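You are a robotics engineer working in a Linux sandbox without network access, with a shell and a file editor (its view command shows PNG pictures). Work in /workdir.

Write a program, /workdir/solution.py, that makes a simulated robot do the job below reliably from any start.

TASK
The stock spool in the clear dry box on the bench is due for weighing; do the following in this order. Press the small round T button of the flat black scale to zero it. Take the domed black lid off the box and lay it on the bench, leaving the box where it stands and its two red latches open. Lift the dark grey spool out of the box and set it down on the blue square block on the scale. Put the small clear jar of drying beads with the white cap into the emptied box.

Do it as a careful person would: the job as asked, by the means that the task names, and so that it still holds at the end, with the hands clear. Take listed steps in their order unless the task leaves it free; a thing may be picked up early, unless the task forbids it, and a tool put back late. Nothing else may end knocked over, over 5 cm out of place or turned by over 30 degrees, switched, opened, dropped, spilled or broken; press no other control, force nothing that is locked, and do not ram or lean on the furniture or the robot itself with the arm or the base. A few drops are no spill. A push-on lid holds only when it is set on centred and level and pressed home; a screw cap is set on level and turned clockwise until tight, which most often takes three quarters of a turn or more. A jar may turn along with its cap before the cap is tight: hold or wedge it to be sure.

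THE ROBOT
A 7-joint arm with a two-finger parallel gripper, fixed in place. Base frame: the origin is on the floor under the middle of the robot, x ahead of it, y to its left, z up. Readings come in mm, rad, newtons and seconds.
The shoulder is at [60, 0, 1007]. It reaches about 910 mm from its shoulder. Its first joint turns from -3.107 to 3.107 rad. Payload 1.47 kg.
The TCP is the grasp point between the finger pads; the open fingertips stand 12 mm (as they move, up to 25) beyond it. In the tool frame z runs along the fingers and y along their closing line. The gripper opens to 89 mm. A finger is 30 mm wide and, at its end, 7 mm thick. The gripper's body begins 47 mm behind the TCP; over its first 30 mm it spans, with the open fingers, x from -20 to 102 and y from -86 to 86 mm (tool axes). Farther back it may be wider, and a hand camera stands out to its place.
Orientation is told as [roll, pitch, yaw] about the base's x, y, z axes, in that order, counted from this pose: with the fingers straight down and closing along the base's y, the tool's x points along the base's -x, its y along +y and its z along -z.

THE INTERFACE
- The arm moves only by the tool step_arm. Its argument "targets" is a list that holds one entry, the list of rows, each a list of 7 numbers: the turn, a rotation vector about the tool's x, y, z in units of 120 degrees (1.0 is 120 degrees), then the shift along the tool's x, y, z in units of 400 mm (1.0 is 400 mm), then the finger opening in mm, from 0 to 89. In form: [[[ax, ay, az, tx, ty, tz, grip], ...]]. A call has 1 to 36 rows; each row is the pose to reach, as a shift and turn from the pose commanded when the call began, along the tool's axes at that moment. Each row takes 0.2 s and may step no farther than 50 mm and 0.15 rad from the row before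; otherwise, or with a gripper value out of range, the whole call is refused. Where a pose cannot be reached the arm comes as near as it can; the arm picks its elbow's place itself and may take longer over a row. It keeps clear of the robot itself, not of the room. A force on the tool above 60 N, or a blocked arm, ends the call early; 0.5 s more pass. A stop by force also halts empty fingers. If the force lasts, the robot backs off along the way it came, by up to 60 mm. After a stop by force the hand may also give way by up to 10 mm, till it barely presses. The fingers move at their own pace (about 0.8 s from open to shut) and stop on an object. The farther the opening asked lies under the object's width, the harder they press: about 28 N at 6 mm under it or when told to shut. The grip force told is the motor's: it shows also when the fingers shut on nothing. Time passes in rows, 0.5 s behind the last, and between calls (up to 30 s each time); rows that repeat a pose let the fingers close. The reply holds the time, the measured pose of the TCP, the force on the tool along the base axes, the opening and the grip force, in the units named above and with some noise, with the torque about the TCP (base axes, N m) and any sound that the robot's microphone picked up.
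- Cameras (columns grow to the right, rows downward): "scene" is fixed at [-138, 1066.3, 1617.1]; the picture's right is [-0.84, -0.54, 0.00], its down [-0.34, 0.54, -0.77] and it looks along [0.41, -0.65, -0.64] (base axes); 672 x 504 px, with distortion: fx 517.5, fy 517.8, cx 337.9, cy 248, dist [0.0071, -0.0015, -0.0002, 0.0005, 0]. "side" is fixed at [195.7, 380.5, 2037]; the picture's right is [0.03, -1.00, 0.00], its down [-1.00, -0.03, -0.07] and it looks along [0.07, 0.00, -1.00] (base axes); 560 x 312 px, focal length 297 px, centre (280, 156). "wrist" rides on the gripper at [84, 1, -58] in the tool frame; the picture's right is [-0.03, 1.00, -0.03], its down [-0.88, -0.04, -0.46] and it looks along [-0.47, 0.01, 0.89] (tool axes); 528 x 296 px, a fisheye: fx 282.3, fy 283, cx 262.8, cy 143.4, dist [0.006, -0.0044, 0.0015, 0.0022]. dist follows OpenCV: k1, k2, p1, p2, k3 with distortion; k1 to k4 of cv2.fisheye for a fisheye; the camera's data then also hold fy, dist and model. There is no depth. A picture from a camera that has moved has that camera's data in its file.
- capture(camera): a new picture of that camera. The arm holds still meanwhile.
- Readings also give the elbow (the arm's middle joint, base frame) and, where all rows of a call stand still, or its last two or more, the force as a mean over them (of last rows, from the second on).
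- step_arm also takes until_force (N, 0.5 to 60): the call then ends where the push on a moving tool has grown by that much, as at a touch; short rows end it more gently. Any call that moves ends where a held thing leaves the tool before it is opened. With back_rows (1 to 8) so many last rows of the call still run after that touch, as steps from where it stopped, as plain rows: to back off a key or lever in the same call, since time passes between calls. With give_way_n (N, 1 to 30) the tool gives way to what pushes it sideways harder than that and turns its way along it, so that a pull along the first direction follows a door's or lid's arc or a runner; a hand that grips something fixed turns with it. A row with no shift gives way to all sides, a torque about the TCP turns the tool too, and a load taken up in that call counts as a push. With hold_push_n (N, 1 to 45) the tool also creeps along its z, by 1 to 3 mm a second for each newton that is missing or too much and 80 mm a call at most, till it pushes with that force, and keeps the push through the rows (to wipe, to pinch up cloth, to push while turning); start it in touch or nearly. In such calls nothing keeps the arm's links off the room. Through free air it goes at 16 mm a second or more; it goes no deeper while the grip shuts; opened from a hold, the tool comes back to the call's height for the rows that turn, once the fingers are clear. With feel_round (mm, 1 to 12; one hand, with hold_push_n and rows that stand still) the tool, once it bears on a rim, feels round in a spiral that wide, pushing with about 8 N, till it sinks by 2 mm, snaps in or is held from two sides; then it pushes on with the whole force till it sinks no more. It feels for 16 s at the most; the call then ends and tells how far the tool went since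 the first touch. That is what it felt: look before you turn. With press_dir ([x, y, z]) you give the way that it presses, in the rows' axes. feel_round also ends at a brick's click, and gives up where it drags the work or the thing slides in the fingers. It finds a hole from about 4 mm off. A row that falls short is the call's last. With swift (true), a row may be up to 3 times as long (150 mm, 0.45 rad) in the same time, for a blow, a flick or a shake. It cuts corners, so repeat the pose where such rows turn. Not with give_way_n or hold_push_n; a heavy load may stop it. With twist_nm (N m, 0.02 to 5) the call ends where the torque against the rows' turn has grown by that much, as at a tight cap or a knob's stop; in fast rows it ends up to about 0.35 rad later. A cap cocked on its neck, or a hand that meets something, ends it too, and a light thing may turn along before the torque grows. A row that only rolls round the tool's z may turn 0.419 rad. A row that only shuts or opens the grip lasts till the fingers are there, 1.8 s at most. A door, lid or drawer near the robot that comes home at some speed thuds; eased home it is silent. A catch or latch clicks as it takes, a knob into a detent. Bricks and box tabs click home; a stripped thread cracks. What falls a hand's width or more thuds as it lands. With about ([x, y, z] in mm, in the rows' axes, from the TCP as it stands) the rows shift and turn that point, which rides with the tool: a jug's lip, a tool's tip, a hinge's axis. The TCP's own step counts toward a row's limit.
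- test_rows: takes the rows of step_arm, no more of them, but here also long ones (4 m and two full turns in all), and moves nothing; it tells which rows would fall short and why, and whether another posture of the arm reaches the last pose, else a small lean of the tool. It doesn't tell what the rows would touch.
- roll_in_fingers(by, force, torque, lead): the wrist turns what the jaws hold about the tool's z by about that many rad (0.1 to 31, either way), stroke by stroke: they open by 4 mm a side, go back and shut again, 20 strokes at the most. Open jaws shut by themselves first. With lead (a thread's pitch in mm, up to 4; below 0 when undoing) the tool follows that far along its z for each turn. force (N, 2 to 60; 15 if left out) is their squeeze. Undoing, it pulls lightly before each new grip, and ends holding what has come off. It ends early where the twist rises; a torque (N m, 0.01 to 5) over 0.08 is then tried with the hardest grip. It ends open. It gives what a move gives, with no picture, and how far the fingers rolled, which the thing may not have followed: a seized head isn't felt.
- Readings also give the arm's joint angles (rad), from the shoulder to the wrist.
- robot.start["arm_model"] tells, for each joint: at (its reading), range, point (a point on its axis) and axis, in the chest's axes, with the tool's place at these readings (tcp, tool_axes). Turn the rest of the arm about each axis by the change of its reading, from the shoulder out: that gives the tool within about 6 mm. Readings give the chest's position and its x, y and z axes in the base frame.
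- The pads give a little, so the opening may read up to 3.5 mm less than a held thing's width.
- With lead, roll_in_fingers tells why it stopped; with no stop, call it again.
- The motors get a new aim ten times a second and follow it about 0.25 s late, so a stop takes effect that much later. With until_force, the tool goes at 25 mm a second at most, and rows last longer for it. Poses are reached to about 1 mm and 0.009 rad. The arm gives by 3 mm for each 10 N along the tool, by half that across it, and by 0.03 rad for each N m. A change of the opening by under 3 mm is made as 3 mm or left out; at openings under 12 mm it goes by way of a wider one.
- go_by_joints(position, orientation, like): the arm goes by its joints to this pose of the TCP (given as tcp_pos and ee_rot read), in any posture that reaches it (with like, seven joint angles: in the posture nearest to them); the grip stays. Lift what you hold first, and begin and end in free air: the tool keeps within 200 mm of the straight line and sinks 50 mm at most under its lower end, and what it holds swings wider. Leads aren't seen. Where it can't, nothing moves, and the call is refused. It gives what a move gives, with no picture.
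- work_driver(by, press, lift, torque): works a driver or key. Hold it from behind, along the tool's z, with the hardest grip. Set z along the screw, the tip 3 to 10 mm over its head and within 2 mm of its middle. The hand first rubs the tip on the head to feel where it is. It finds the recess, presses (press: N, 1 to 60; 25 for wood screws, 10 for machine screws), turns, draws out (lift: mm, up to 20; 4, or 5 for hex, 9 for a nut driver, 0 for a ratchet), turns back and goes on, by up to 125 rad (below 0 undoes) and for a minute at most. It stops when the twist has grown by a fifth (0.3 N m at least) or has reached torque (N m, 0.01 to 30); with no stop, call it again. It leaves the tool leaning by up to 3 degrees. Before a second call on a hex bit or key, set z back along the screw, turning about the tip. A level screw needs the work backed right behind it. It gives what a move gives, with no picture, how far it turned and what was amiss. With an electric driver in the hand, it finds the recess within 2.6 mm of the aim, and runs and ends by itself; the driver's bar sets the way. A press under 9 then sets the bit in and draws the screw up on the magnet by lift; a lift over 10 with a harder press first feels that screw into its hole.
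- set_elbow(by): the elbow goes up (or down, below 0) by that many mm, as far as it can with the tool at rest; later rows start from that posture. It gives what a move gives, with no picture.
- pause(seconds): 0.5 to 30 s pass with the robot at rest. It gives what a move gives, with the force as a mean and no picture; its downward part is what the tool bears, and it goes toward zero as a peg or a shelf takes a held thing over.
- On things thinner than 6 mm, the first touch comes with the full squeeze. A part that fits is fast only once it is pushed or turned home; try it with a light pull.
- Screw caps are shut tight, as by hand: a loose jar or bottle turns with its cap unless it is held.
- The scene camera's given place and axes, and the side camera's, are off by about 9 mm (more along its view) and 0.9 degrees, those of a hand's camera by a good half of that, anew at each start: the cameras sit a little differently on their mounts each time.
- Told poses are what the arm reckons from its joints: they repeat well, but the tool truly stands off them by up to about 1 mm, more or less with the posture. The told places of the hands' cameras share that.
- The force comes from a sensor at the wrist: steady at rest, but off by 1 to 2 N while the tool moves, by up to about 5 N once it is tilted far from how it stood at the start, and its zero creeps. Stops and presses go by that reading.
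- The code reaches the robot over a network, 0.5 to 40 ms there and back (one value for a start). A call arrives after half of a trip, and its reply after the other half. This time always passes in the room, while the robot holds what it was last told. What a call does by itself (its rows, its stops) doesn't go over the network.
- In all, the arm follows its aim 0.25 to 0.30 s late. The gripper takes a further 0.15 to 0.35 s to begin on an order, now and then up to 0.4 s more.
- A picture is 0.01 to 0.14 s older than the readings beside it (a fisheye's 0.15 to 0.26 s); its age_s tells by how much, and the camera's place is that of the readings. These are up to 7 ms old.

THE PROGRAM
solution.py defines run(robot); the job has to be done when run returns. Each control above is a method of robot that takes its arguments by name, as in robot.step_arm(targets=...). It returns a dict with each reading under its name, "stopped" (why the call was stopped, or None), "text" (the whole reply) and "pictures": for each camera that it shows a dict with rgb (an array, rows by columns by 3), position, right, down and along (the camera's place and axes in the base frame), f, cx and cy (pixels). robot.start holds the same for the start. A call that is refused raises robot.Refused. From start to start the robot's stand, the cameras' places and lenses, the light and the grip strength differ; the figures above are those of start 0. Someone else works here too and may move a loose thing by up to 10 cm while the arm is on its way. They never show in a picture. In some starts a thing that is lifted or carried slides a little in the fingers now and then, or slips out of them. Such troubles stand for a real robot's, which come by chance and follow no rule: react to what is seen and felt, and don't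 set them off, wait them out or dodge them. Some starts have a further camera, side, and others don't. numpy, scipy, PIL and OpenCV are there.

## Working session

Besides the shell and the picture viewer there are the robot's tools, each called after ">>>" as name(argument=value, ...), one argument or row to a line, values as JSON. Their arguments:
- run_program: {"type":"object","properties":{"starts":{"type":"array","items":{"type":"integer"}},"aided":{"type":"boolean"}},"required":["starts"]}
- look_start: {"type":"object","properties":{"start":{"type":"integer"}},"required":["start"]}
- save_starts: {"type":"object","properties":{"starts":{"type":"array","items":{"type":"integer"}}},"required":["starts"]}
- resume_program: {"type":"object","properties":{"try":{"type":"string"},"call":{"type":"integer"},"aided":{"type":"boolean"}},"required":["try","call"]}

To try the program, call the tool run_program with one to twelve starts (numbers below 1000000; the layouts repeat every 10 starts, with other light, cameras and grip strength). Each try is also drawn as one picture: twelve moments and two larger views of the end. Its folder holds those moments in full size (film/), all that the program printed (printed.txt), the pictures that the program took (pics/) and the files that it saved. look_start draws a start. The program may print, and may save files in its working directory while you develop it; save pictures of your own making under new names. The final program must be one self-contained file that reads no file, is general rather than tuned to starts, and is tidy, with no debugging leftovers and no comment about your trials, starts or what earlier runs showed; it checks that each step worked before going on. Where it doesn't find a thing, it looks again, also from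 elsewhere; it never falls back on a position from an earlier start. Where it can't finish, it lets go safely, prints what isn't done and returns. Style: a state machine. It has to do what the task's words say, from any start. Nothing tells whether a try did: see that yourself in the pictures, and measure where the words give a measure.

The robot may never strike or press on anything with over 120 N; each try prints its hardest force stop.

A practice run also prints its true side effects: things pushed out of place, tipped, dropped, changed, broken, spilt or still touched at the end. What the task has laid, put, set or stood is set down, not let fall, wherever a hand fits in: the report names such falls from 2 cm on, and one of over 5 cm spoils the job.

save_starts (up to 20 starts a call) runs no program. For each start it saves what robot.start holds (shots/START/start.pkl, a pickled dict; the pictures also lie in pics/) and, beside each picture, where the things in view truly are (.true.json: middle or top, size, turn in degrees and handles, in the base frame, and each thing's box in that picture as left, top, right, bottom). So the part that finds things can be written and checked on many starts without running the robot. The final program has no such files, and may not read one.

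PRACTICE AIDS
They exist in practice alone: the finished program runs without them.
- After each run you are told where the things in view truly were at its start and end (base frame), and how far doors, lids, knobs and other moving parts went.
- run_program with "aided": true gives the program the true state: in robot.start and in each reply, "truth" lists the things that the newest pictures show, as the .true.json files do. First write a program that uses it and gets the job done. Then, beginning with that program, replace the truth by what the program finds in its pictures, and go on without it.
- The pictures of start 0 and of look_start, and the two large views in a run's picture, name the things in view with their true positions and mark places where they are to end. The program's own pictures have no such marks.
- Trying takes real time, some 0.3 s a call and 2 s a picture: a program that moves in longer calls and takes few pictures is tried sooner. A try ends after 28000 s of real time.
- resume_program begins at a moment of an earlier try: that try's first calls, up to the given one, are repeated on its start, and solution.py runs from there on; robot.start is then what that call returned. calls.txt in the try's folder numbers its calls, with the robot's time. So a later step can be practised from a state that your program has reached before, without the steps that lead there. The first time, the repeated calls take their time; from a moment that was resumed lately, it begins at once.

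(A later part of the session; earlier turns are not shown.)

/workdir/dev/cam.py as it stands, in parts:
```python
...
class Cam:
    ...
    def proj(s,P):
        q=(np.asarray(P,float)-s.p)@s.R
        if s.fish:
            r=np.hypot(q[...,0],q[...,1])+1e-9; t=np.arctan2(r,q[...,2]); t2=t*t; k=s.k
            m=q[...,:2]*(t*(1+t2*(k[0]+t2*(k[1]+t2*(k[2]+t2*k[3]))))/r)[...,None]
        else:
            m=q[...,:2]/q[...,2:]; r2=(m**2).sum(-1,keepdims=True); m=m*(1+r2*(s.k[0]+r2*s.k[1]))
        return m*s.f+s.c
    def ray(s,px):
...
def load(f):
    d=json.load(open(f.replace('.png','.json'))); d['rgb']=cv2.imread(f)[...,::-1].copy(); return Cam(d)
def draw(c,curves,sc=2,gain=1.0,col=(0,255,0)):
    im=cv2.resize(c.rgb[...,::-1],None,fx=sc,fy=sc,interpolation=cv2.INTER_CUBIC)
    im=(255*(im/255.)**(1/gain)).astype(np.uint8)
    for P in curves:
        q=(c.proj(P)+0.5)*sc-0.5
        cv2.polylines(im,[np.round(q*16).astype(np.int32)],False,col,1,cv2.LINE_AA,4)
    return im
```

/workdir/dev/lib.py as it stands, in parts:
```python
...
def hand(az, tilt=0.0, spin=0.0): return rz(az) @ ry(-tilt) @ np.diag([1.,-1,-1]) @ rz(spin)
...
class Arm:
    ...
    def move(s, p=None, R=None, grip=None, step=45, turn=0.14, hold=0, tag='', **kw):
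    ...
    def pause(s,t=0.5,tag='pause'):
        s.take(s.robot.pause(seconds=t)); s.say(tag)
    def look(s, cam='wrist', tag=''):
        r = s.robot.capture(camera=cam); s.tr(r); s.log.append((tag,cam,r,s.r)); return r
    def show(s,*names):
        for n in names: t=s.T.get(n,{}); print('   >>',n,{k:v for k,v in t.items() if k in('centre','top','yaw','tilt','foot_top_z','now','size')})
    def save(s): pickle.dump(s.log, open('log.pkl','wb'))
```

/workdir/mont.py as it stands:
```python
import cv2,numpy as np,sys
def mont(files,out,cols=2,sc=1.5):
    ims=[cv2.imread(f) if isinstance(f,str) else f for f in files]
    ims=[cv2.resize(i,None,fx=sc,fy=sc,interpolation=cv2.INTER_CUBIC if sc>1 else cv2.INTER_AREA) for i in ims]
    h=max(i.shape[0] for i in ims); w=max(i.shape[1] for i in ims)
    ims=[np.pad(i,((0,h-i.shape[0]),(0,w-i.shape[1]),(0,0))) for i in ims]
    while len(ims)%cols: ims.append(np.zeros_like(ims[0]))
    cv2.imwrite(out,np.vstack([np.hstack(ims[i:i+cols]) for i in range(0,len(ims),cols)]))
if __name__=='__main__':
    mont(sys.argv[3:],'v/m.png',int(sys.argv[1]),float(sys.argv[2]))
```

View /workdir/v/m.png

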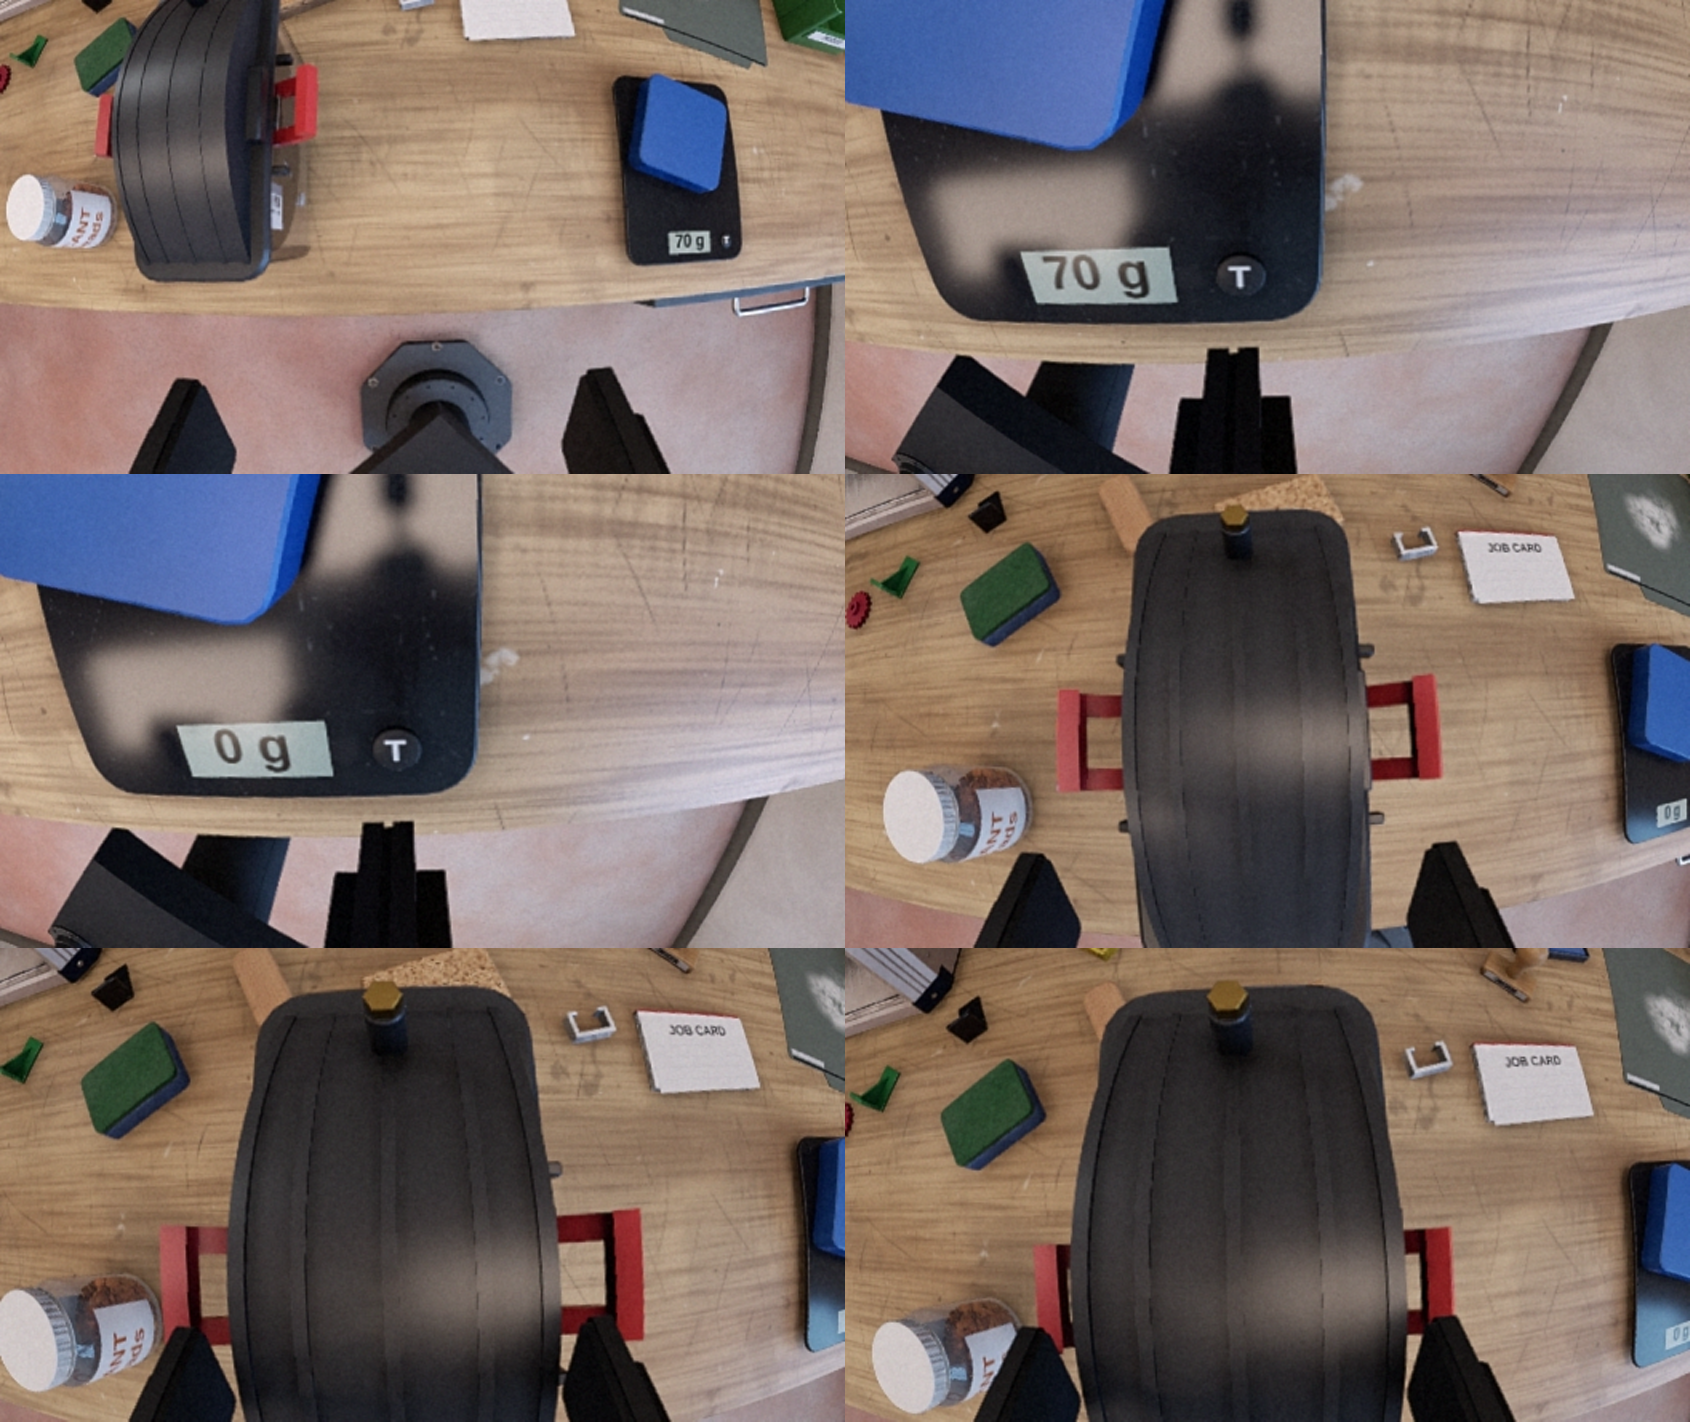

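```bash
cd /workdir; cat > dev/ba.py <<'E'
import pickle, numpy as np, cv2, itertools
from cam import *
from scipy.optimize import least_squares
DOWN=np.diag([-1.,1,-1])
def pose(r): return np.array(r['tcp_pos']),Rot.from_euler('xyz',r['ee_rot']).as_matrix()@DOWN
def corrected(c,x):
    import copy; d=copy.copy(c); d.p=c.p+c.R@x[:3]; d.R=c.R@Rot.from_rotvec(x[3:6]).as_matrix()
    if len(x)>6: d.f=c.f*(1+x[6]); d.c=c.c+x[7:9]
    return d
def feats(c):
    g=cv2.cvtColor(c.rgb,cv2.COLOR_RGB2GRAY); g=cv2.createCLAHE(2.0,(4,4)).apply(g)
    k,d=cv2.SIFT_create(2500,contrastThreshold=0.015,enable_precise_upscale=True).detectAndCompute(g,None)
    return np.array([q.pt for q in k]),d
def epi(a,b,pa,pb):
    ra,rb=a.ray(pa),b.ray(pb); t=b.p-a.p; t=t/np.linalg.norm(t)
    na,nb=np.cross(t,ra),np.cross(t,rb)
    return (na*rb).sum(1)/np.sqrt((na**2).sum(1)+(nb**2).sum(1))*a.f[0]
def matches(C):
    F=[feats(c) for c in C]; M=[]
    for i,j in itertools.combinations(range(len(C)),2):
        if np.linalg.norm(C[i].p-C[j].p)<25: continue
        m=[a for a,b in cv2.BFMatcher().knnMatch(F[i][1],F[j][1],k=2) if a.distance<0.75*b.distance]
        if len(m)<8: continue
        pa=F[i][0][[a.queryIdx for a in m]]; pb=F[j][0][[a.trainIdx for a in m]]
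        ok=(abs(epi(C[i],C[j],pa,pb))<8)&(np.linalg.norm(pa-pb,axis=1)>3)
        if ok.sum()>=8: M.append((i,j,pa[ok],pb[ok]))
    return M
def calib(C,M,n=6):
    sg=np.array([4,4,5,.008,.008,.008,.01,3,3])[:n]
    def res(x):
        D=[corrected(c,x) for c in C]
        return np.concatenate([epi(D[i],D[j],a,b) for i,j,a,b in M]+[0.3*x/sg])
    r=least_squares(res,np.zeros(n),loss='soft_l1',f_scale=0.5,x_scale=sg)
    r=least_squares(res,r.x,loss='cauchy',f_scale=0.4,x_scale=sg)
    cov=np.linalg.inv(r.jac.T@r.jac)*0.09
    print('n',len(r.fun),'med0',np.median(abs(res(np.zeros(n)))).round(3),'med',np.median(abs(r.fun)).round(3),np.round(r.x,4),np.round(np.sqrt(np.diag(cov)),4))
    return r.x
def tri(C,px):
    A=np.zeros((3,3)); b=np.zeros(3)
    for c,p in zip(C,px): d=c.ray(p); P=np.eye(3)-np.outer(d,d); A+=P; b+=P@c.p
    return np.linalg.solve(A,b)
E
cat > t2.py <<'E'
import sys; sys.path.insert(0,'dev')
from ba import *; from mont import mont
np.set_printoptions(suppress=True,linewidth=200)
C=[load(f'runs/002_start0/pics/{n:03d}_wrist.png') for n in (0,2,4,7,10,13,16,19,23)]+[load(f'runs/003_start0/pics/{n:03d}_wrist.png') for n in (2,18,21)]
M=matches(C); print([(i,j,len(a)) for i,j,a,b in M])
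x=calib(C,M); calib(C,M,9)
C=[corrected(c,x) for c in C]; pickle.dump((C,x),open('c0.pkl','wb'))
E
python3 t2.py
cat > t1.py <<'E'
import sys; sys.path.insert(0,'dev')
from ba import *; from mont import mont
C,x=pickle.load(open('c0.pkl','rb'))
ya=np.radians(49); u=np.array([np.cos(ya),np.sin(ya),0]); v=np.array([-u[1],u[0],0]); Z=np.array([0,0,1.]); o=np.array([242,579,0.])
B=np.array([u,v,Z])
def W(P): return o+np.array(P,float)@B
cur=[W([[-120,-56,z],[120,-56,z],[120,56,z],[-120,56,z],[-120,-56,z]]) for z in (1028,1036)]
L=108;H=48;R=(L*L+H*H)/2/H
a=np.linspace(-L,L,30)
for w in(-45,45): cur.append(W(np.c_[a,a*0+w,1084-R+np.sqrt(R*R-a*a)]))
mont([draw(C[n],cur,1.8,1.8) for n in (2,3,4,8,9,10)],'v/m.png',2,1)
E
python3 t1.py
```

```text
[(0, 1, 113), (0, 2, 44), (0, 3, 48), (0, 4, 31), (0, 5, 27), (0, 6, 53), (0, 7, 37), (0, 8, 15), (0, 9, 57), (0, 10, 10), (0, 11, 9), (1, 2, 198), (1, 3, 50), (1, 4, 38), (1, 5, 24), (1, 6, 85), (1, 7, 52), (1, 8, 32), (1, 9, 91), (1, 10, 99), (1, 11, 54), (2, 3, 28), (2, 4, 23), (2, 5, 19), (2, 6, 32), (2, 7, 21), (2, 8, 31), (2, 9, 56), (2, 10, 56), (2, 11, 48), (3, 4, 18), (3, 5, 17), (3, 6, 53), (3, 7, 35), (3, 9, 14), (4, 5, 238), (4, 6, 33), (4, 7, 23), (4, 10, 16), (4, 11, 27), (5, 6, 31), (5, 7, 25), (5, 10, 17), (5, 11, 10), (6, 7, 246), (6, 9, 14), (6, 10, 20), (6, 11, 9), (7, 9, 11), (7, 10, 29), (7, 11, 14), (8, 9, 43), (8, 10, 23), (8, 11, 26), (9, 10, 83), (9, 11, 62), (10, 11, 314)]
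n 2938 med0 1.187 med 0.559 [ 8.3465 -6.3791 -4.6191  0.0045 -0.0038 -0.0051] [0.1593 0.1763 0.1497 0.0004 0.0003 0.0002]
n 2941 med0 1.185 med 0.563 [ 7.9963 -5.8949 -5.4904  0.0026 -0.0087 -0.005   0.0018 -1.5392  0.7668] [0.1993 0.2816 0.4096 0.0011 0.0017 0.0003 0.0008 0.4993 0.379 ]
```

View /workdir/v/m.png

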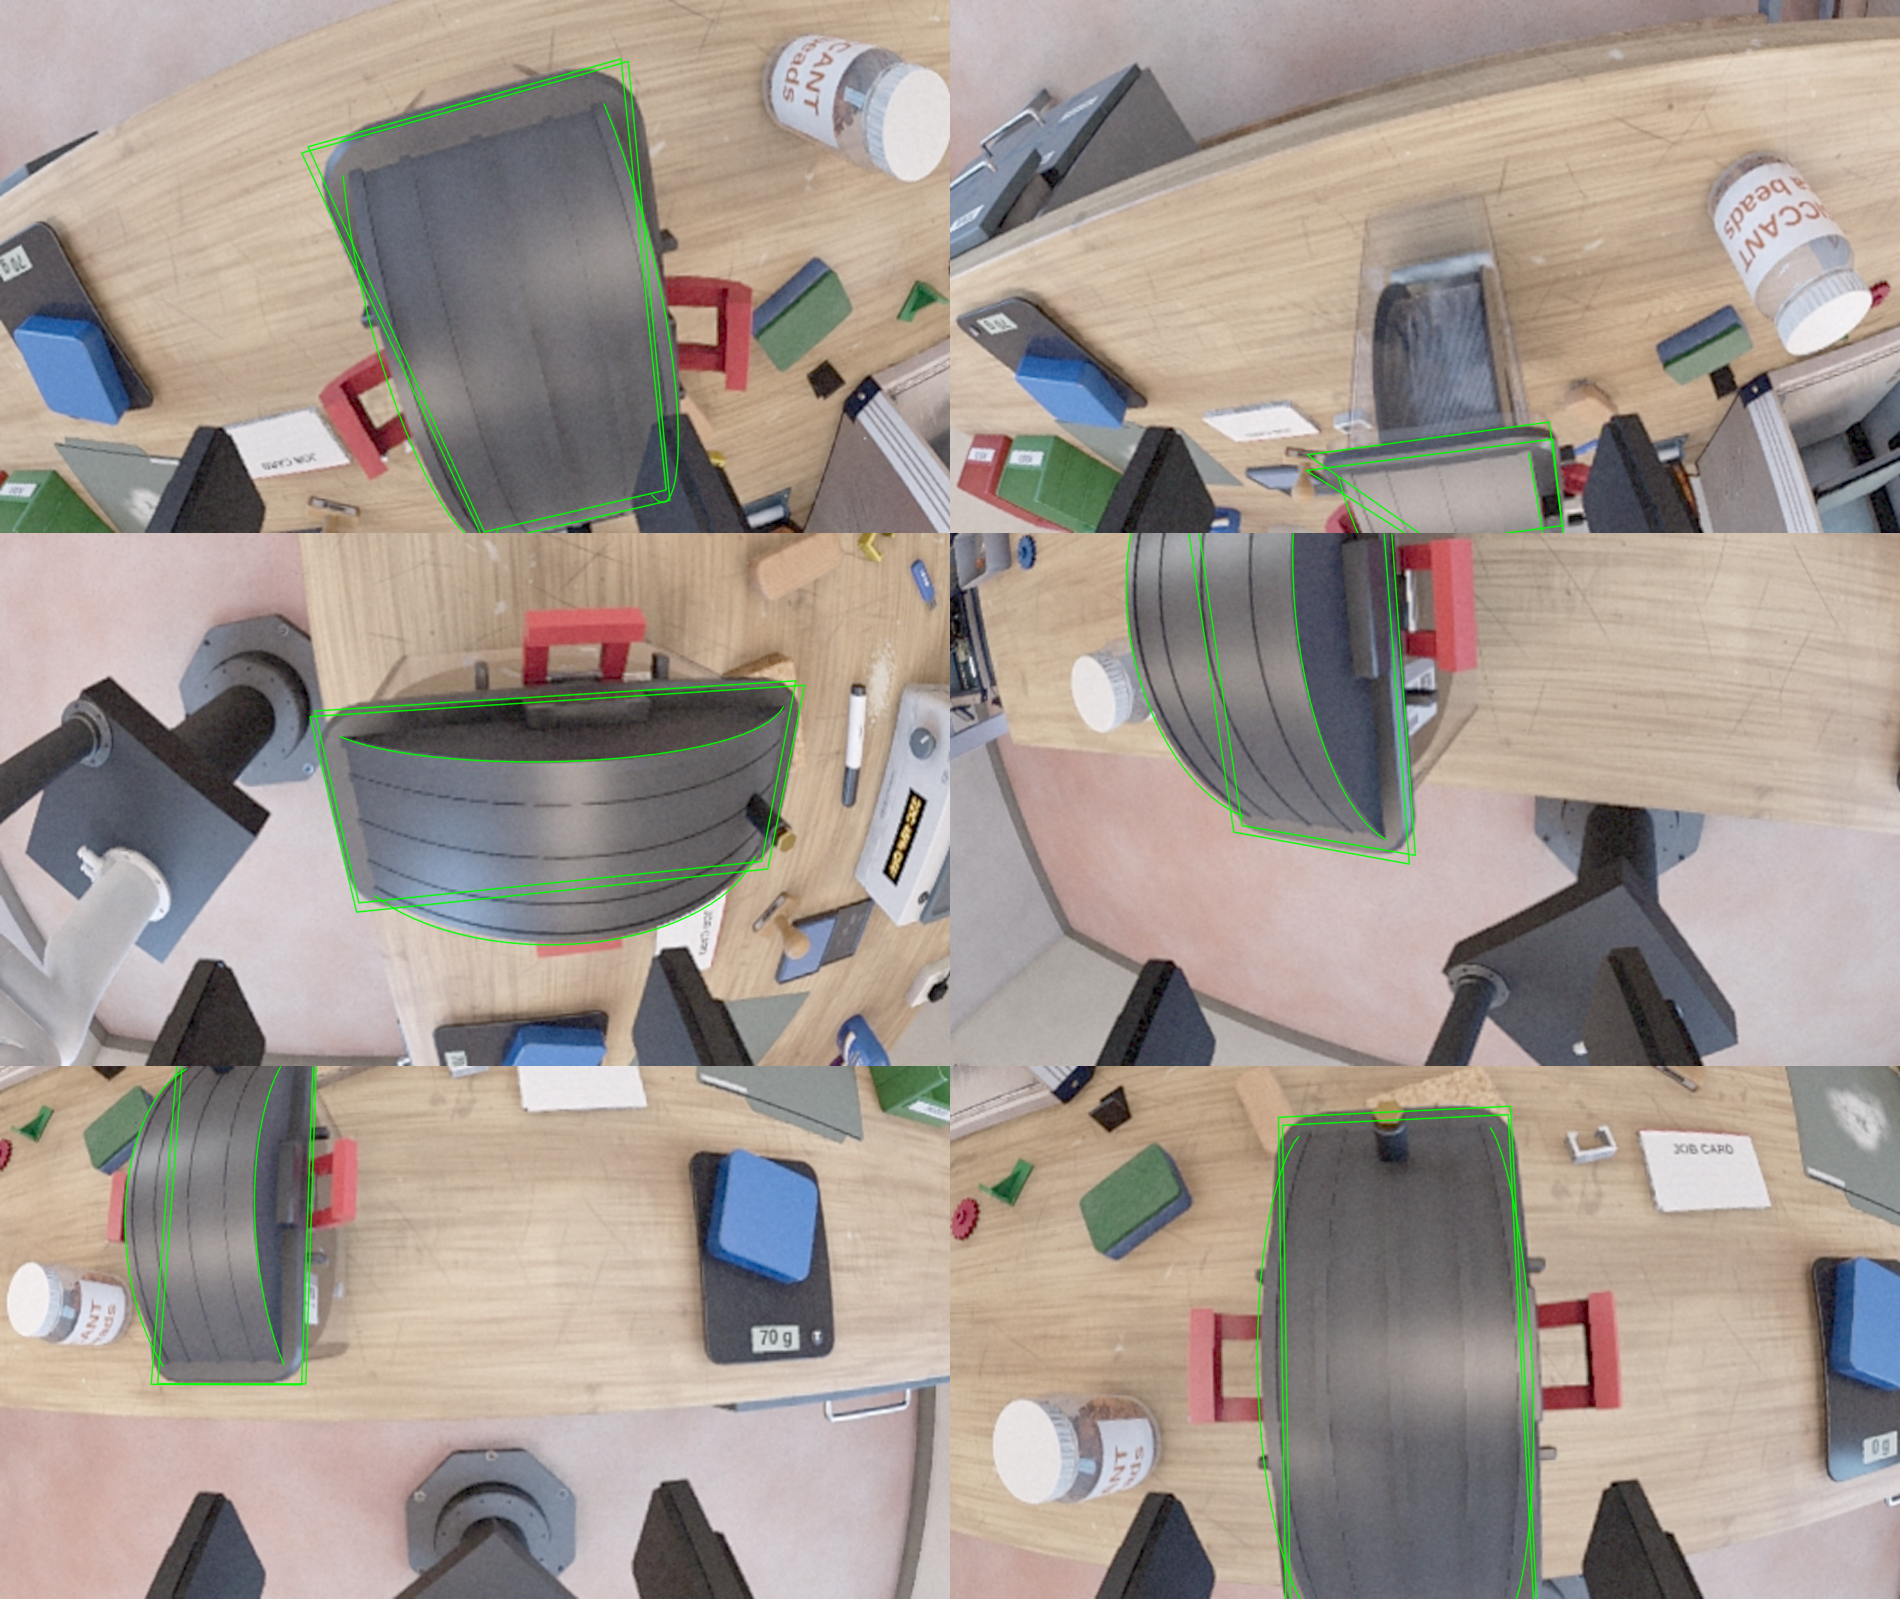

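```bash
cd /workdir; cat >> dev/cam.py <<'E'
def zoom(c,P,half,curves=(),out=420,gain=1.8):
    q=c.proj(P); d=np.linalg.norm(P-c.p); h=half/d*c.f[0]; sc=out/(2*h)
    M=np.array([[sc,0,out/2-sc*q[0]],[0,sc,out/2-sc*q[1]]])
    im=cv2.warpAffine(np.ascontiguousarray(c.rgb[...,::-1]),M,(out,out),flags=cv2.INTER_CUBIC)
    im=(255*(im/255.)**(1/gain)).astype(np.uint8)
    for Q in curves:
        p=c.proj(Q)*sc+M[:,2]; cv2.polylines(im,[np.round(p*16).astype(np.int32)],False,(0,255,0),1,cv2.LINE_AA,4)
    return im
def circ(c,n,r,k=40):
    n=np.array(n,float); n/=np.linalg.norm(n); a=np.cross(n,[0.3,0.9,0.1]); a/=np.linalg.norm(a); b=np.cross(n,a); t=np.linspace(0,2*np.pi,k)[:,None]
    return np.array(c)+r*(a*np.cos(t)+b*np.sin(t))
def boxe(lo,hi):
    x0,y0,z0=lo;x1,y1,z1=hi
    return [np.array([[x0,y0,z],[x1,y0,z],[x1,y1,z],[x0,y1,z],[x0,y0,z]],float) for z in (z0,z1)]+[np.array([[x,y,z0],[x,y,z1]],float) for x in(x0,x1) for y in (y0,y1)]
E
cat > t1.py <<'E'
import sys; sys.path.insert(0,'dev')
from ba import *; from mont import mont
C,x=pickle.load(open('c0.pkl','rb'))
ya=np.radians(49); u=np.array([np.cos(ya),np.sin(ya),0]); v=np.array([-u[1],u[0],0]); Z=np.array([0,0,1.]); o=np.array([242,579,0.])
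B=np.array([u,v,Z])
def W(P): return o+np.array(P,float)@B
a=np.radians(35); n=np.array([np.sin(a),0,np.cos(a)]); b=np.array([0,0,1084-145.5])+145.5*n; print(b)
cur=[W(circ(b+n*t,n,r)) for t,r in((0,6),(18,6),(24,5))]+[W(e) for s in(1,-1) for e in boxe((-28,s*46,1036),(28,s*56,1046))]
mont([zoom(C[k],W(b+n*12),35,cur) for k in (1,4,5,11)]+[zoom(C[k],W([0,s*62,1035]),55,cur) for k,s in ((4,1),(5,1),(8,-1),(9,-1))],'v/m.png',4,1)
E
python3 t1.py
```

```text
[  83.45537149    0.         1057.68662244]
```

View /workdir/v/m.png

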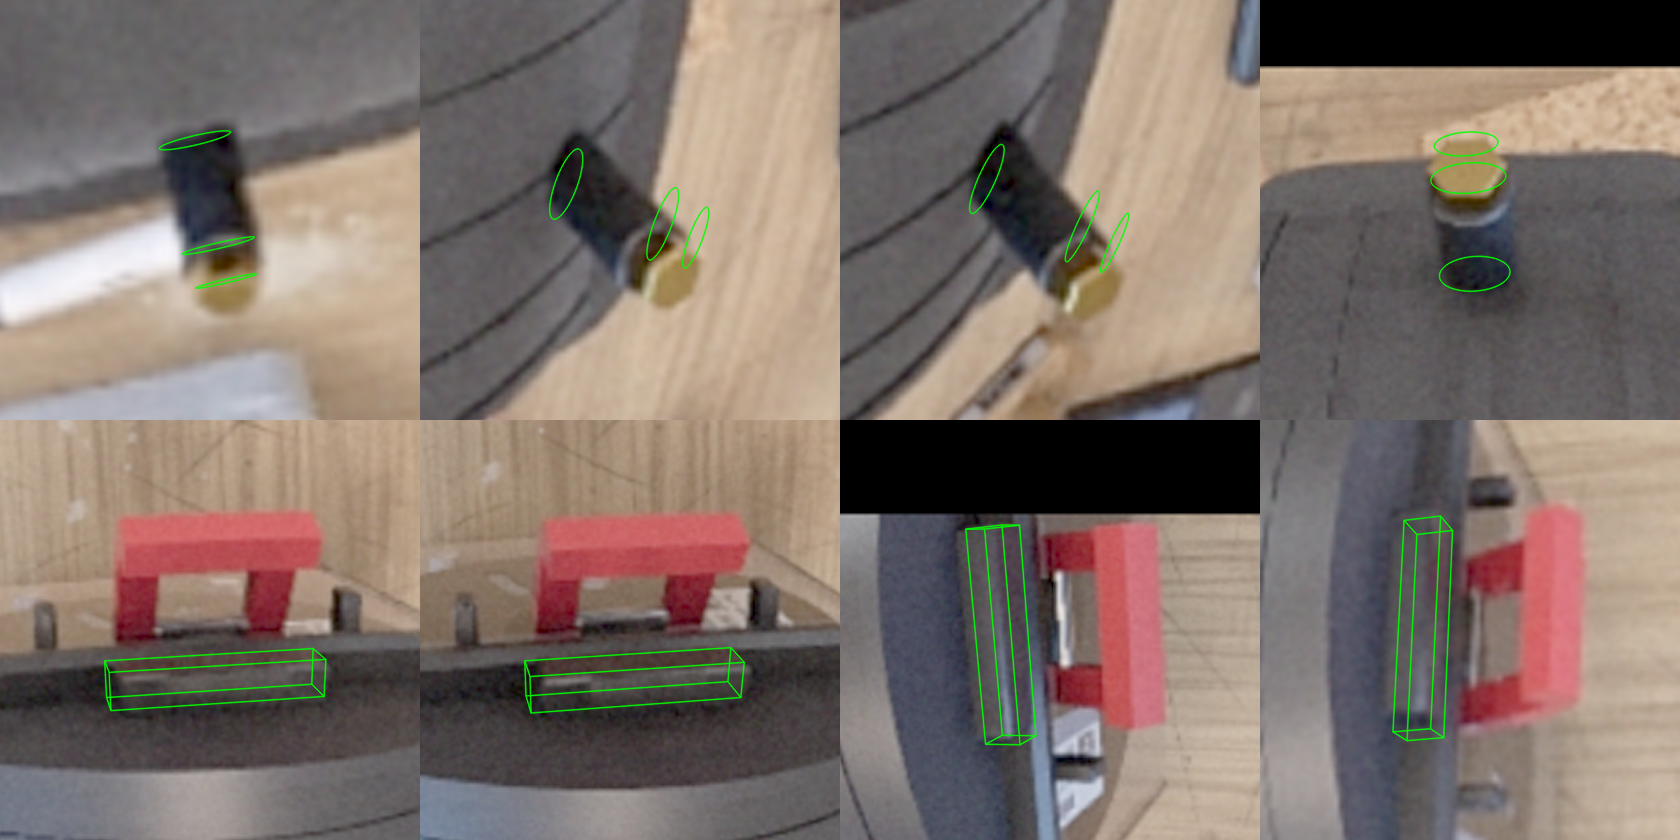

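```bash
cd /workdir; cat > dev/e3.py <<'E'
def run(robot):
    A=Arm(robot)
    try: go(A)
    finally: A.save()
def go(A):
    box=np.array(A.T['filament spool']['centre']); ya=math.radians(A.T['filament spool']['yaw']); bench=box[2]-108
    u=np.array([math.cos(ya),math.sin(ya),0]); v=np.array([-u[1],u[0],0]); o=box*[1,1,0]+Z*bench
    A.move(o-u*150-v*150+Z*380,hand(ya,rad(30)))
    R=hand(ya,rad(30))
    tip=o+u*90+Z*213
    g=tip-R[:,2]*25
    A.move(g+Z*60,R,grip=30); A.move(g+Z*40,R,hold=2); A.look()
    A.move(g,R,until_force=3,step=3,tag='onto port'); A.pause(); A.look(); A.look('scene')
    A.move(grip=0,hold=3,tag='grip'); A.pause(); A.look()
    if A.gap<5: return
    p0=A.p.copy()
    for i in range(6):
        A.move(A.p+Z*1.5,hold=2,tag='pull')
    A.look(); A.show('rear dry box lid','rear dry box')
    A.move(p0+Z*30,step=4,hold=2); A.look(); A.show('rear dry box lid','rear dry box')
    A.move(p0+Z*80,step=10,hold=2); A.look(); A.look('scene'); A.show('rear dry box lid','rear dry box')
    A.pause(10); A.look(); A.show('rear dry box lid','rear dry box')
E
cat dev/lib.py dev/e3.py > solution.py
```

```text
(no output)
```

>>> run_program(
  starts=[0],
  aided=true,
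)

```text
start 0: the program ran to its end; ended at 38 s after 25 calls; force stops 0; side effects: drybox3 lid is still touched; picture: runs/004_start0/film.png
truly, at the start (base frame, mm): kitchen scale tare button middle [568.0, 154.0, 872.0], slid to -0.0 (shut 0.0, open 2.0); rear dry box middle [242.0, 579.0, 940.0], turned -41.0 degrees; filament spool middle [242.0, 579.0, 961.0], turned 49.0 degrees; weighing riser top [599.0, 290.0, 901.0], turned -63.0 degrees; desiccant jar middle [21.0, 705.0, 917.0], turned -41.0 degrees; rear dry box lid middle [242.0, 579.0, 1056.0], turned -41.0 degrees; rear dry box right latch middle [302.0, 527.0, 1033.0], turned to 60.0 degrees (shut 0.0, open 60.0); rear dry box left latch middle [182.0, 631.0, 1033.0], turned to 60.0 degrees (shut 0.0, open 60.0); jar lid middle [21.0, 705.0, 977.0], turned -41.0 degrees
truly, at the end (base frame, mm): kitchen scale tare button middle [568.0, 154.0, 872.0], slid to -0.0 (shut 0.0, open 2.0); rear dry box middle [242.0, 579.0, 940.0], turned -41.0 degrees; filament spool middle [242.0, 579.0, 961.0], turned 49.0 degrees; weighing riser top [599.0, 290.0, 901.0], turned -63.0 degrees; desiccant jar middle [21.0, 705.0, 917.0], turned -41.0 degrees; rear dry box lid middle [242.0, 578.0, 1136.0], turned -41.0 degrees; rear dry box right latch middle [302.0, 527.0, 1033.0], turned to 60.0 degrees (shut 0.0, open 60.0); rear dry box left latch middle [182.0, 631.0, 1033.0], turned to 60.0 degrees (shut 0.0, open 60.0); sanding block middle [406.0, 721.0, 868.0], turned -22.0 degrees; jar lid middle [21.0, 705.0, 977.0], turned -41.0 degrees; nail brush middle [306.0, 824.0, 870.0], turned -105.0 degrees; printed clip middle [491.0, 616.0, 861.0], turned 153.0 degrees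; sponge middle [164.0, 856.0, 869.0]; dryer heat dial middle [530.0, 848.0, 915.0], turned to -50.0 degrees (shut -50.0, open 50.0); marker pen middle [516.0, 793.0, 862.0], turned -32.0 degrees; job card middle [568.0, 522.0, 863.0], turned -36.0 degrees
truly, parts that move: kitchen scale tare button slides from 0 (shut) to 2 (open) mm: -0 at the start, -0 to -0 on the way, -0 at the end; rear dry box right latch turns from 0 (shut) to 60 (open) degrees: 60 at the start, 60 to 60 on the way, 60 at the end; rear dry box left latch turns from 0 (shut) to 60 (open) degrees: 60 at the start, 60 to 60 on the way, 60 at the end; dryer heat dial turns from -50 (shut) to 50 (open) degrees: -50 at the start, -50 to -50 on the way, -50 at the end
3 err [ 0.3  0.3 -0.4] 0.005 19.7 [293.4, 637.7, 1092.1] F [0.1, -0.6, -2.2] M [0.19, -0.1, 0.03] gap 12.8 27.8 q [ 0.9  0.4  0.5  1.4 -0.5  0.9  0.6]  {'mean force': [-0.2, -0.82, -2.29]}
pull reach 564 err [-0.6 -0.1  0.2] 0.003 20.8 [292.8, 637.6, 1093.8] F [-0.3, -0.6, -2.2] M [0.19, -0.14, 0.02] gap 12.8 28.2 q [ 0.9  0.4  0.5  1.4 -0.5  1.   0.6]  {'mean force': [-0.34, -0.69, -2.18]}
pull reach 565 err [0.  0.1 0. ] 0.000 22.0 [292.8, 637.7, 1095.3] F [-0.3, -0.6, -2.2] M [0.2, -0.14, 0.02] gap 12.8 27.6 q [ 0.9  0.4  0.5  1.4 -0.5  1.   0.6]  {'mean force': [-0.26, -0.68, -2.21]}
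pull reach 566 err [0.2 0.4 0.1] 0.000 23.1 [293.0, 638.1, 1096.9] F [-0.2, -1.0, -2.3] M [0.25, -0.14, 0.04] gap 12.8 28.0 q [ 0.9  0.4  0.5  1.4 -0.5  1.   0.6]  {'mean force': [-0.13, -0.96, -2.33]}
   >> rear dry box lid {'centre': [242.0, 580.0, 1065.0], 'size': [112.0, 240.0, 57.0], 'yaw': -41.0, 'tilt': 0, 'foot_top_z': [1036.0, 1093.0]}
   >> rear dry box {'centre': [242.0, 579.0, 940.0], 'size': [134.0, 234.0, 174.0], 'yaw': -41.0, 'tilt': 0, 'foot_top_z': [853.0, 1027.0]}
 reach 576 err [-0.1  0.1 -0.3] 0.000 25.3 [293.0, 637.3, 1117.8] F [0.0, -0.9, -2.4] M [0.24, -0.12, 0.06] gap 12.8 28.0 q [ 0.9  0.4  0.5  1.3 -0.5  1.   0.6]  {'mean force': [0.0, -0.85, -2.35]}
   >> rear dry box lid {'centre': [242.0, 579.0, 1086.0], 'size': [112.0, 240.0, 57.0], 'yaw': -41.0, 'tilt': 0, 'foot_top_z': [1057.0, 1114.0]}
   >> rear dry box {'centre': [242.0, 579.0, 940.0], 'size': [134.0, 234.0, 174.0], 'yaw': -41.0, 'tilt': 0, 'foot_top_z': [853.0, 1027.0]}
 reach 603 err [ 0.4 -0.6  0.4] 0.000 27.4 [293.5, 636.6, 1168.5] F [0.0, -0.7, -2.2] M [0.22, -0.1, 0.04] gap 12.8 28.3 q [ 1.   0.4  0.5  1.1 -0.5  1.2  0.6]  {'mean force': [0.02, -0.9, -2.13]}
   >> rear dry box lid {'centre': [242.0, 578.0, 1136.0], 'size': [112.0, 240.0, 57.0], 'yaw': -41.0, 'tilt': 0, 'foot_top_z': [1108.0, 1165.0]}
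   >> rear dry box {'centre': [242.0, 579.0, 940.0], 'size': [134.0, 234.0, 174.0], 'yaw': -41.0, 'tilt': 0, 'foot_top_z': [853.0, 1027.0]}
pause 38.0 [293.4, 636.6, 1168.5] F [0.0, -0.7, -2.2] M [0.21, -0.11, 0.04] gap 12.8 27.9 q [ 1.   0.4  0.5  1.1 -0.5  1.2  0.6]  {'mean force': [-0.02, -0.75, -2.22]}
   >> rear dry box lid {'centre': [242.0, 578.0, 1136.0], 'size': [112.0, 240.0, 57.0], 'yaw': -41.0, 'tilt': 0, 'foot_top_z': [1107.0, 1165.0]}
   >> rear dry box {'centre': [242.0, 579.0, 940.0], 'size': [134.0, 234.0, 174.0], 'yaw': -41.0, 'tilt': 0, 'foot_top_z': [853.0, 1027.0]}
```

```bash
cd /workdir; sed -n 4,11p runs/004_start0/printed.txt | cut -c1-260;  python3 mont.py 3 1.0 $(ls runs/004_start0/pics/*.png | sed -n '4,7p;10,11p')
```

```text
onto port reach 561 err [-0.1  0.   0.4] 0.002 12.1 [292.7, 637.5, 1088.1] F [-0.3, -0.8, -0.7] M [0.13, -0.08, 0.03] gap 29.6 0.1 q [ 0.9  0.4  0.5  1.4 -0.5  0.9  0.7]  
pause 13.2 [292.8, 637.4, 1088.2] F [-0.1, -0.8, -0.8] M [0.13, -0.06, 0.03] gap 29.6 0.0 q [ 0.9  0.4  0.5  1.4 -0.5  0.9  0.7]  {'mean force': [-0.16, -0.73, -0.78]}
grip reach 562 err [ 0.3 -0.2 -0.1] 0.000 15.1 [293.1, 637.2, 1088.1] F [0.7, -0.2, -0.8] M [0.12, -0.16, 0.06] gap 12.8 28.1 q [ 0.9  0.4  0.5  1.4 -0.5  0.9  0.7]  {'mean force': [0.25, -1.26, -0.69]}
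pause 16.1 [293.1, 637.2, 1088.1] F [0.6, -1.3, -0.8] M [-0.02, -0.17, 0.0] gap 12.8 27.9 q [ 0.9  0.4  0.5  1.4 -0.5  0.9  0.7]  {'mean force': [0.78, -1.72, -0.66]}
pull reach 562 err [ 0.   0.  -1.5] 0.000 17.3 [293.1, 637.2, 1088.1] F [0.3, 0.2, -3.2] M [0.17, -0.16, 0.0] gap 12.8 27.9 q [ 0.9  0.4  0.5  1.4 -0.5  0.9  0.7]  {'mean force': [0.46, -1.31, -2.15]}
pull reach 562 err [0.  0.2 1.4] 0.003 18.4 [293.1, 637.4, 1091.0] F [-0.1, -1.0, -3.0] M [0.28, -0.16, 0.06] gap 12.8 28.6 q [ 0.9  0.4  0.5  1.4 -0.5  0.9  0.7]  {'mean force': [-0.35, -1.32, -3.81], 'heard': 'pop'}
pull reach 563 err [ 0.3  0.3 -0.4] 0.005 19.7 [293.4, 637.7, 1092.1] F [0.1, -0.6, -2.2] M [0.19, -0.1, 0.03] gap 12.8 27.8 q [ 0.9  0.4  0.5  1.4 -0.5  0.9  0.6]  {'mean force': [-0.2, -0.82, -2.29]}
pull reach 564 err [-0.6 -0.1  0.2] 0.003 20.8 [292.8, 637.6, 1093.8] F [-0.3, -0.6, -2.2] M [0.19, -0.14, 0.02] gap 12.8 28.2 q [ 0.9  0.4  0.5  1.4 -0.5  1.   0.6]  {'mean force': [-0.34, -0.69, -2.18]}
```

View /workdir/v/m.png

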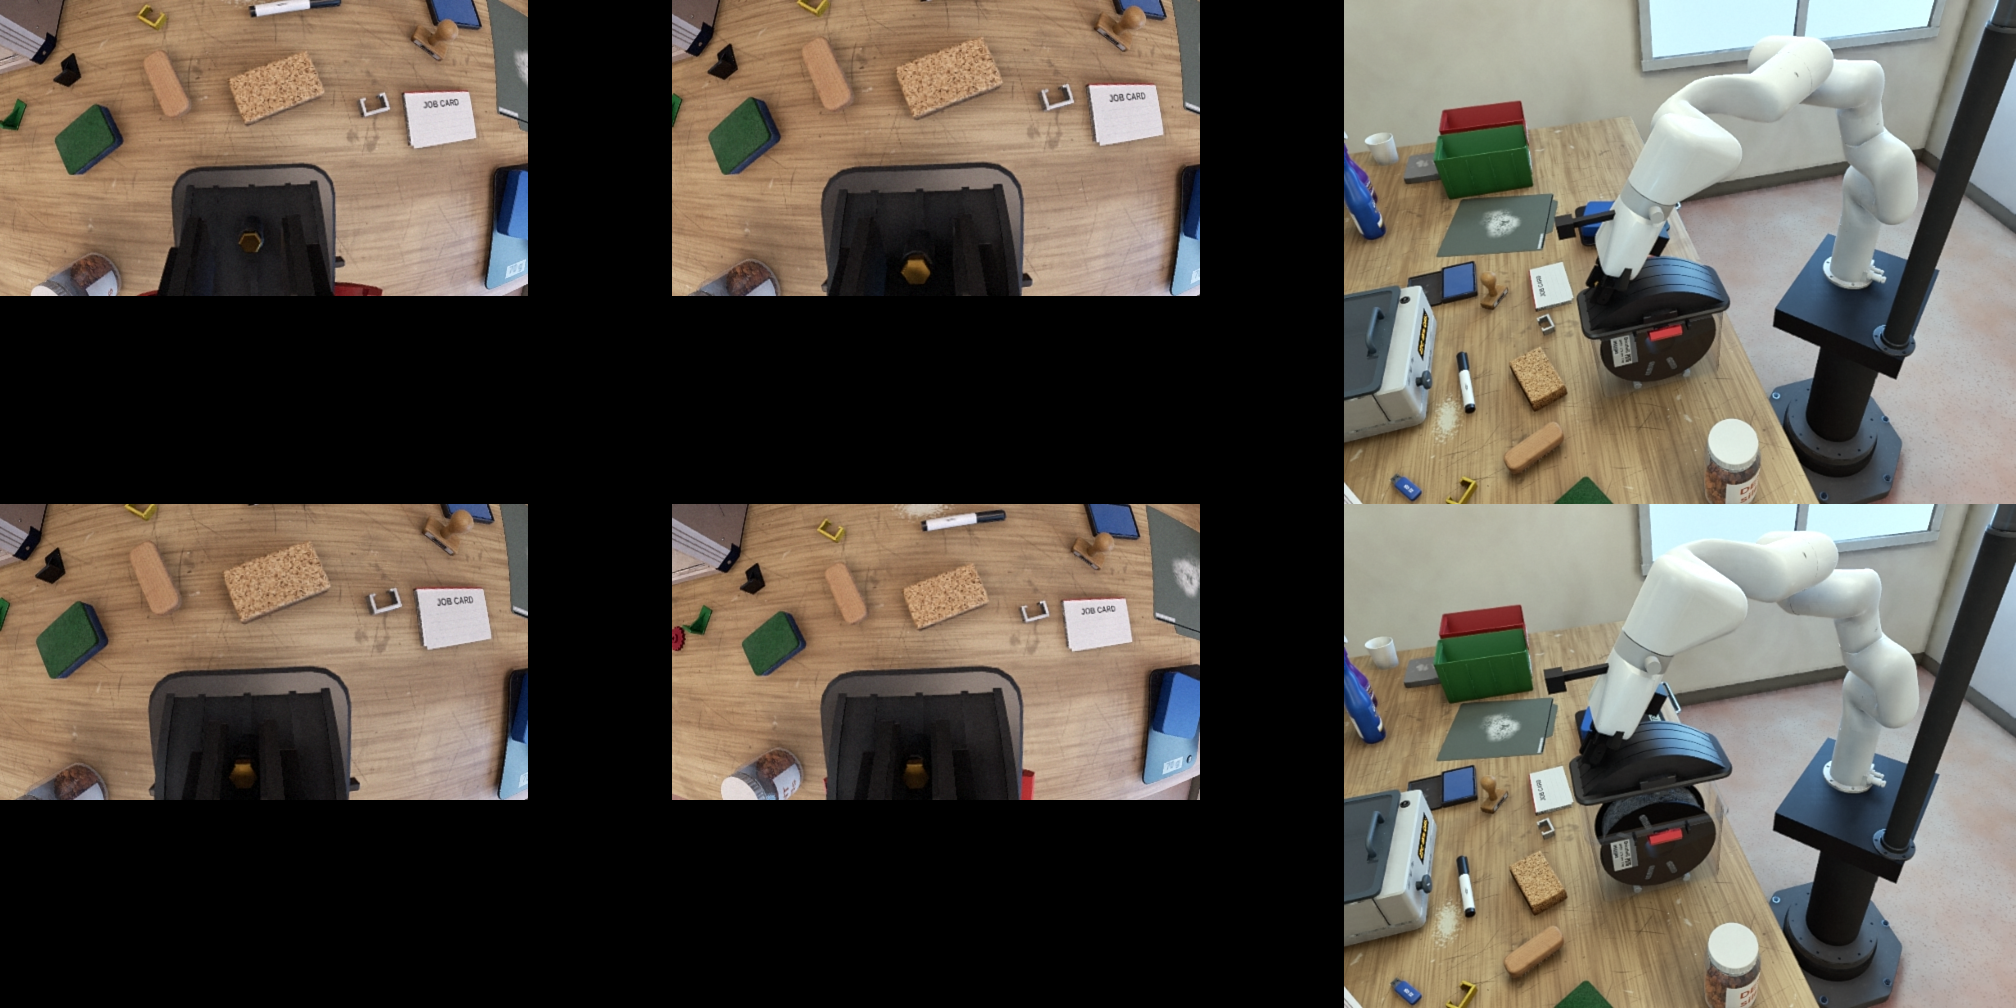

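```bash
cd /workdir; cat > dev/e4.py <<'E'
def run(robot):
    A=Arm(robot)
    try: go(A)
    finally: A.save(); print('.'*2500)
def go(A):
    box=np.array(A.T['filament spool']['centre']); ya=math.radians(A.T['filament spool']['yaw']); bench=box[2]-108
    u=np.array([math.cos(ya),math.sin(ya),0]); v=np.array([-u[1],u[0],0]); o=box*[1,1,0]+Z*bench
    ris=np.array(A.T['weighing riser top']['top'])
    A.move(o-u*150-v*150+Z*380,hand(ya,rad(30)))
    R=hand(ya,rad(30))
    tip=o+u*90+Z*212
    g=tip-R[:,2]*25
    A.move(g+Z*60,R,grip=30); A.move(g+Z*40,R,hold=2)
    A.move(g,R,until_force=3,step=3,tag='onto port')
    A.move(grip=0,hold=3,tag='grip')
    A.move(g+Z*12,step=1.5,tag='pull')
    A.move(g+Z*70,R,step=10)
    q=g-v*225-u*20
    A.move(q+Z*70,R,step=25); A.look()
    A.move(q-Z*155,R,step=25); A.pause(); A.look(); A.show('rear dry box lid')
    A.move(q-Z*185,R,until_force=3,step=2,tag='lid down'); A.pause()
    A.move(grip=35,hold=2); A.move(A.p+Z*50,step=15); A.look();A.show('rear dry box lid')
    A.move(q+Z*70-u*100,R)
    R=hand(ya,rad(35))
    g=o+Z*186
    A.move(g-R[:,2]*130,R,hold=3); A.look()
    A.move(g-R[:,2]*60,R,grip=84,hold=3); A.look()
    A.move(g,R,until_force=4,step=5,tag='onto spool'); A.look(); A.look('scene'); A.pause()
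    A.move(grip=50,hold=3,tag='grip'); A.pause()
    g=A.p.copy()
    A.move(g+Z*20,R,step=3); A.pause(); A.look(); A.show('filament spool')
    A.move(g+Z*215,R,step=15); A.pause(); A.look(); A.look('scene'); A.show('filament spool','rear dry box')
    q=ris+(g-box)+Z*100
    A.move(q+Z*170,R,step=25); A.look()
    A.move(q+Z*20,R,step=20); A.pause(); A.look(); A.show('filament spool')
    A.move(q-Z*15,R,until_force=8,step=1.5,tag='spool down'); A.pause(); A.look(); A.show('filament spool')
    A.move(grip=89,hold=2); A.look(); A.show('filament spool'); A.move(A.p-R[:,2]*100,step=15); A.look();A.show('filament spool')
    for i in range(3):
        A.pause(10); A.look(); A.show('filament spool')
    A.move(o-u*100+Z*300,R,hold=3); A.look()
    A.move(o-u*40+Z*220,hand(ya,rad(30)),hold=3); A.look(); A.look('scene')
    A.move(o-u*40-v*60+Z*260,hand(ya+0.5,rad(40)),hold=3); A.look()
    A.move(o-u*40+v*60+Z*260,hand(ya-0.7,rad(40)),hold=3); A.look()
E
cat dev/lib.py dev/e4.py > solution.py
```

```text
(no output)
```

>>> run_program(
  starts=[0],
  aided=true,
)

```text
start 0: the program ran to its end; ended at 112 s after 62 calls; force stops 0; side effects: none; picture: runs/005_start0/film.png
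truly, at the start (base frame, mm): kitchen scale tare button middle [568.0, 154.0, 872.0], slid to -0.0 (shut 0.0, open 2.0); rear dry box middle [242.0, 579.0, 940.0], turned -41.0 degrees; filament spool middle [242.0, 579.0, 961.0], turned 49.0 degrees; weighing riser top [599.0, 290.0, 901.0], turned -63.0 degrees; desiccant jar middle [21.0, 705.0, 917.0], turned -41.0 degrees; rear dry box lid middle [242.0, 579.0, 1056.0], turned -41.0 degrees; rear dry box right latch middle [302.0, 527.0, 1033.0], turned to 60.0 degrees (shut 0.0, open 60.0); rear dry box left latch middle [182.0, 631.0, 1033.0], turned to 60.0 degrees (shut 0.0, open 60.0); jar lid middle [21.0, 705.0, 977.0], turned -41.0 degrees
truly, at the end (base frame, mm): kitchen scale tare button middle [568.0, 154.0, 872.0], slid to -0.0 (shut 0.0, open 2.0); rear dry box middle [242.0, 579.0, 940.0], turned -41.0 degrees; filament spool middle [603.0, 295.0, 1001.0], turned -131.0 degrees; weighing riser top [599.0, 290.0, 901.0], turned -63.0 degrees; desiccant jar middle [21.0, 705.0, 917.0], turned -41.0 degrees; rear dry box top [242.0, 579.0, 863.0], turned -41.0 degrees; rear dry box left latch middle [182.0, 631.0, 1033.0], turned to 60.0 degrees (shut 0.0, open 60.0); rear dry box right latch middle [302.0, 527.0, 1033.0], turned to 60.0 degrees (shut 0.0, open 60.0); jar lid middle [21.0, 705.0, 977.0], turned -41.0 degrees; nail brush middle [306.0, 824.0, 870.0], turned -105.0 degrees; sponge middle [164.0, 856.0, 869.0]; sanding block middle [406.0, 721.0, 868.0], turned -22.0 degrees; rear dry box lid middle [399.0, 416.0, 882.0], turned -41.0 degrees; printed clip middle [491.0, 616.0, 861.0], turned 153.0 degrees
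truly, parts that move: kitchen scale tare button slides from 0 (shut) to 2 (open) mm: -0 at the start, -0 to -0 on the way, -0 at the end; rear dry box right latch turns from 0 (shut) to 60 (open) degrees: 60 at the start, 60 to 60 on the way, 60 at the end; rear dry box left latch turns from 0 (shut) to 60 (open) degrees: 60 at the start, 60 to 60 on the way, 60 at the end; dryer heat dial turns from -50 (shut) to 50 (open) degrees: -50 at the start, -50 to -50 on the way, -50 at the end; dryer start key slides from 0 (shut) to 2 (open) mm: -0 at the start, -0 to -0 on the way, -0 at the end
.......................................................................................................................................................................................................................................................................................................................................................................................................................................................................................................................................................................................................................................................................................................................................................................................................................................................................................................................................................................................................................................................................................................................................................................................................................................................................................................................................................................................................................................................................................................................................................................................................................................................................................................................................................................................................................................................................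............................................................................................................................................................................................................................................................................................................................................................................................................................................................................................................................................................................................................................................................................................................................
```

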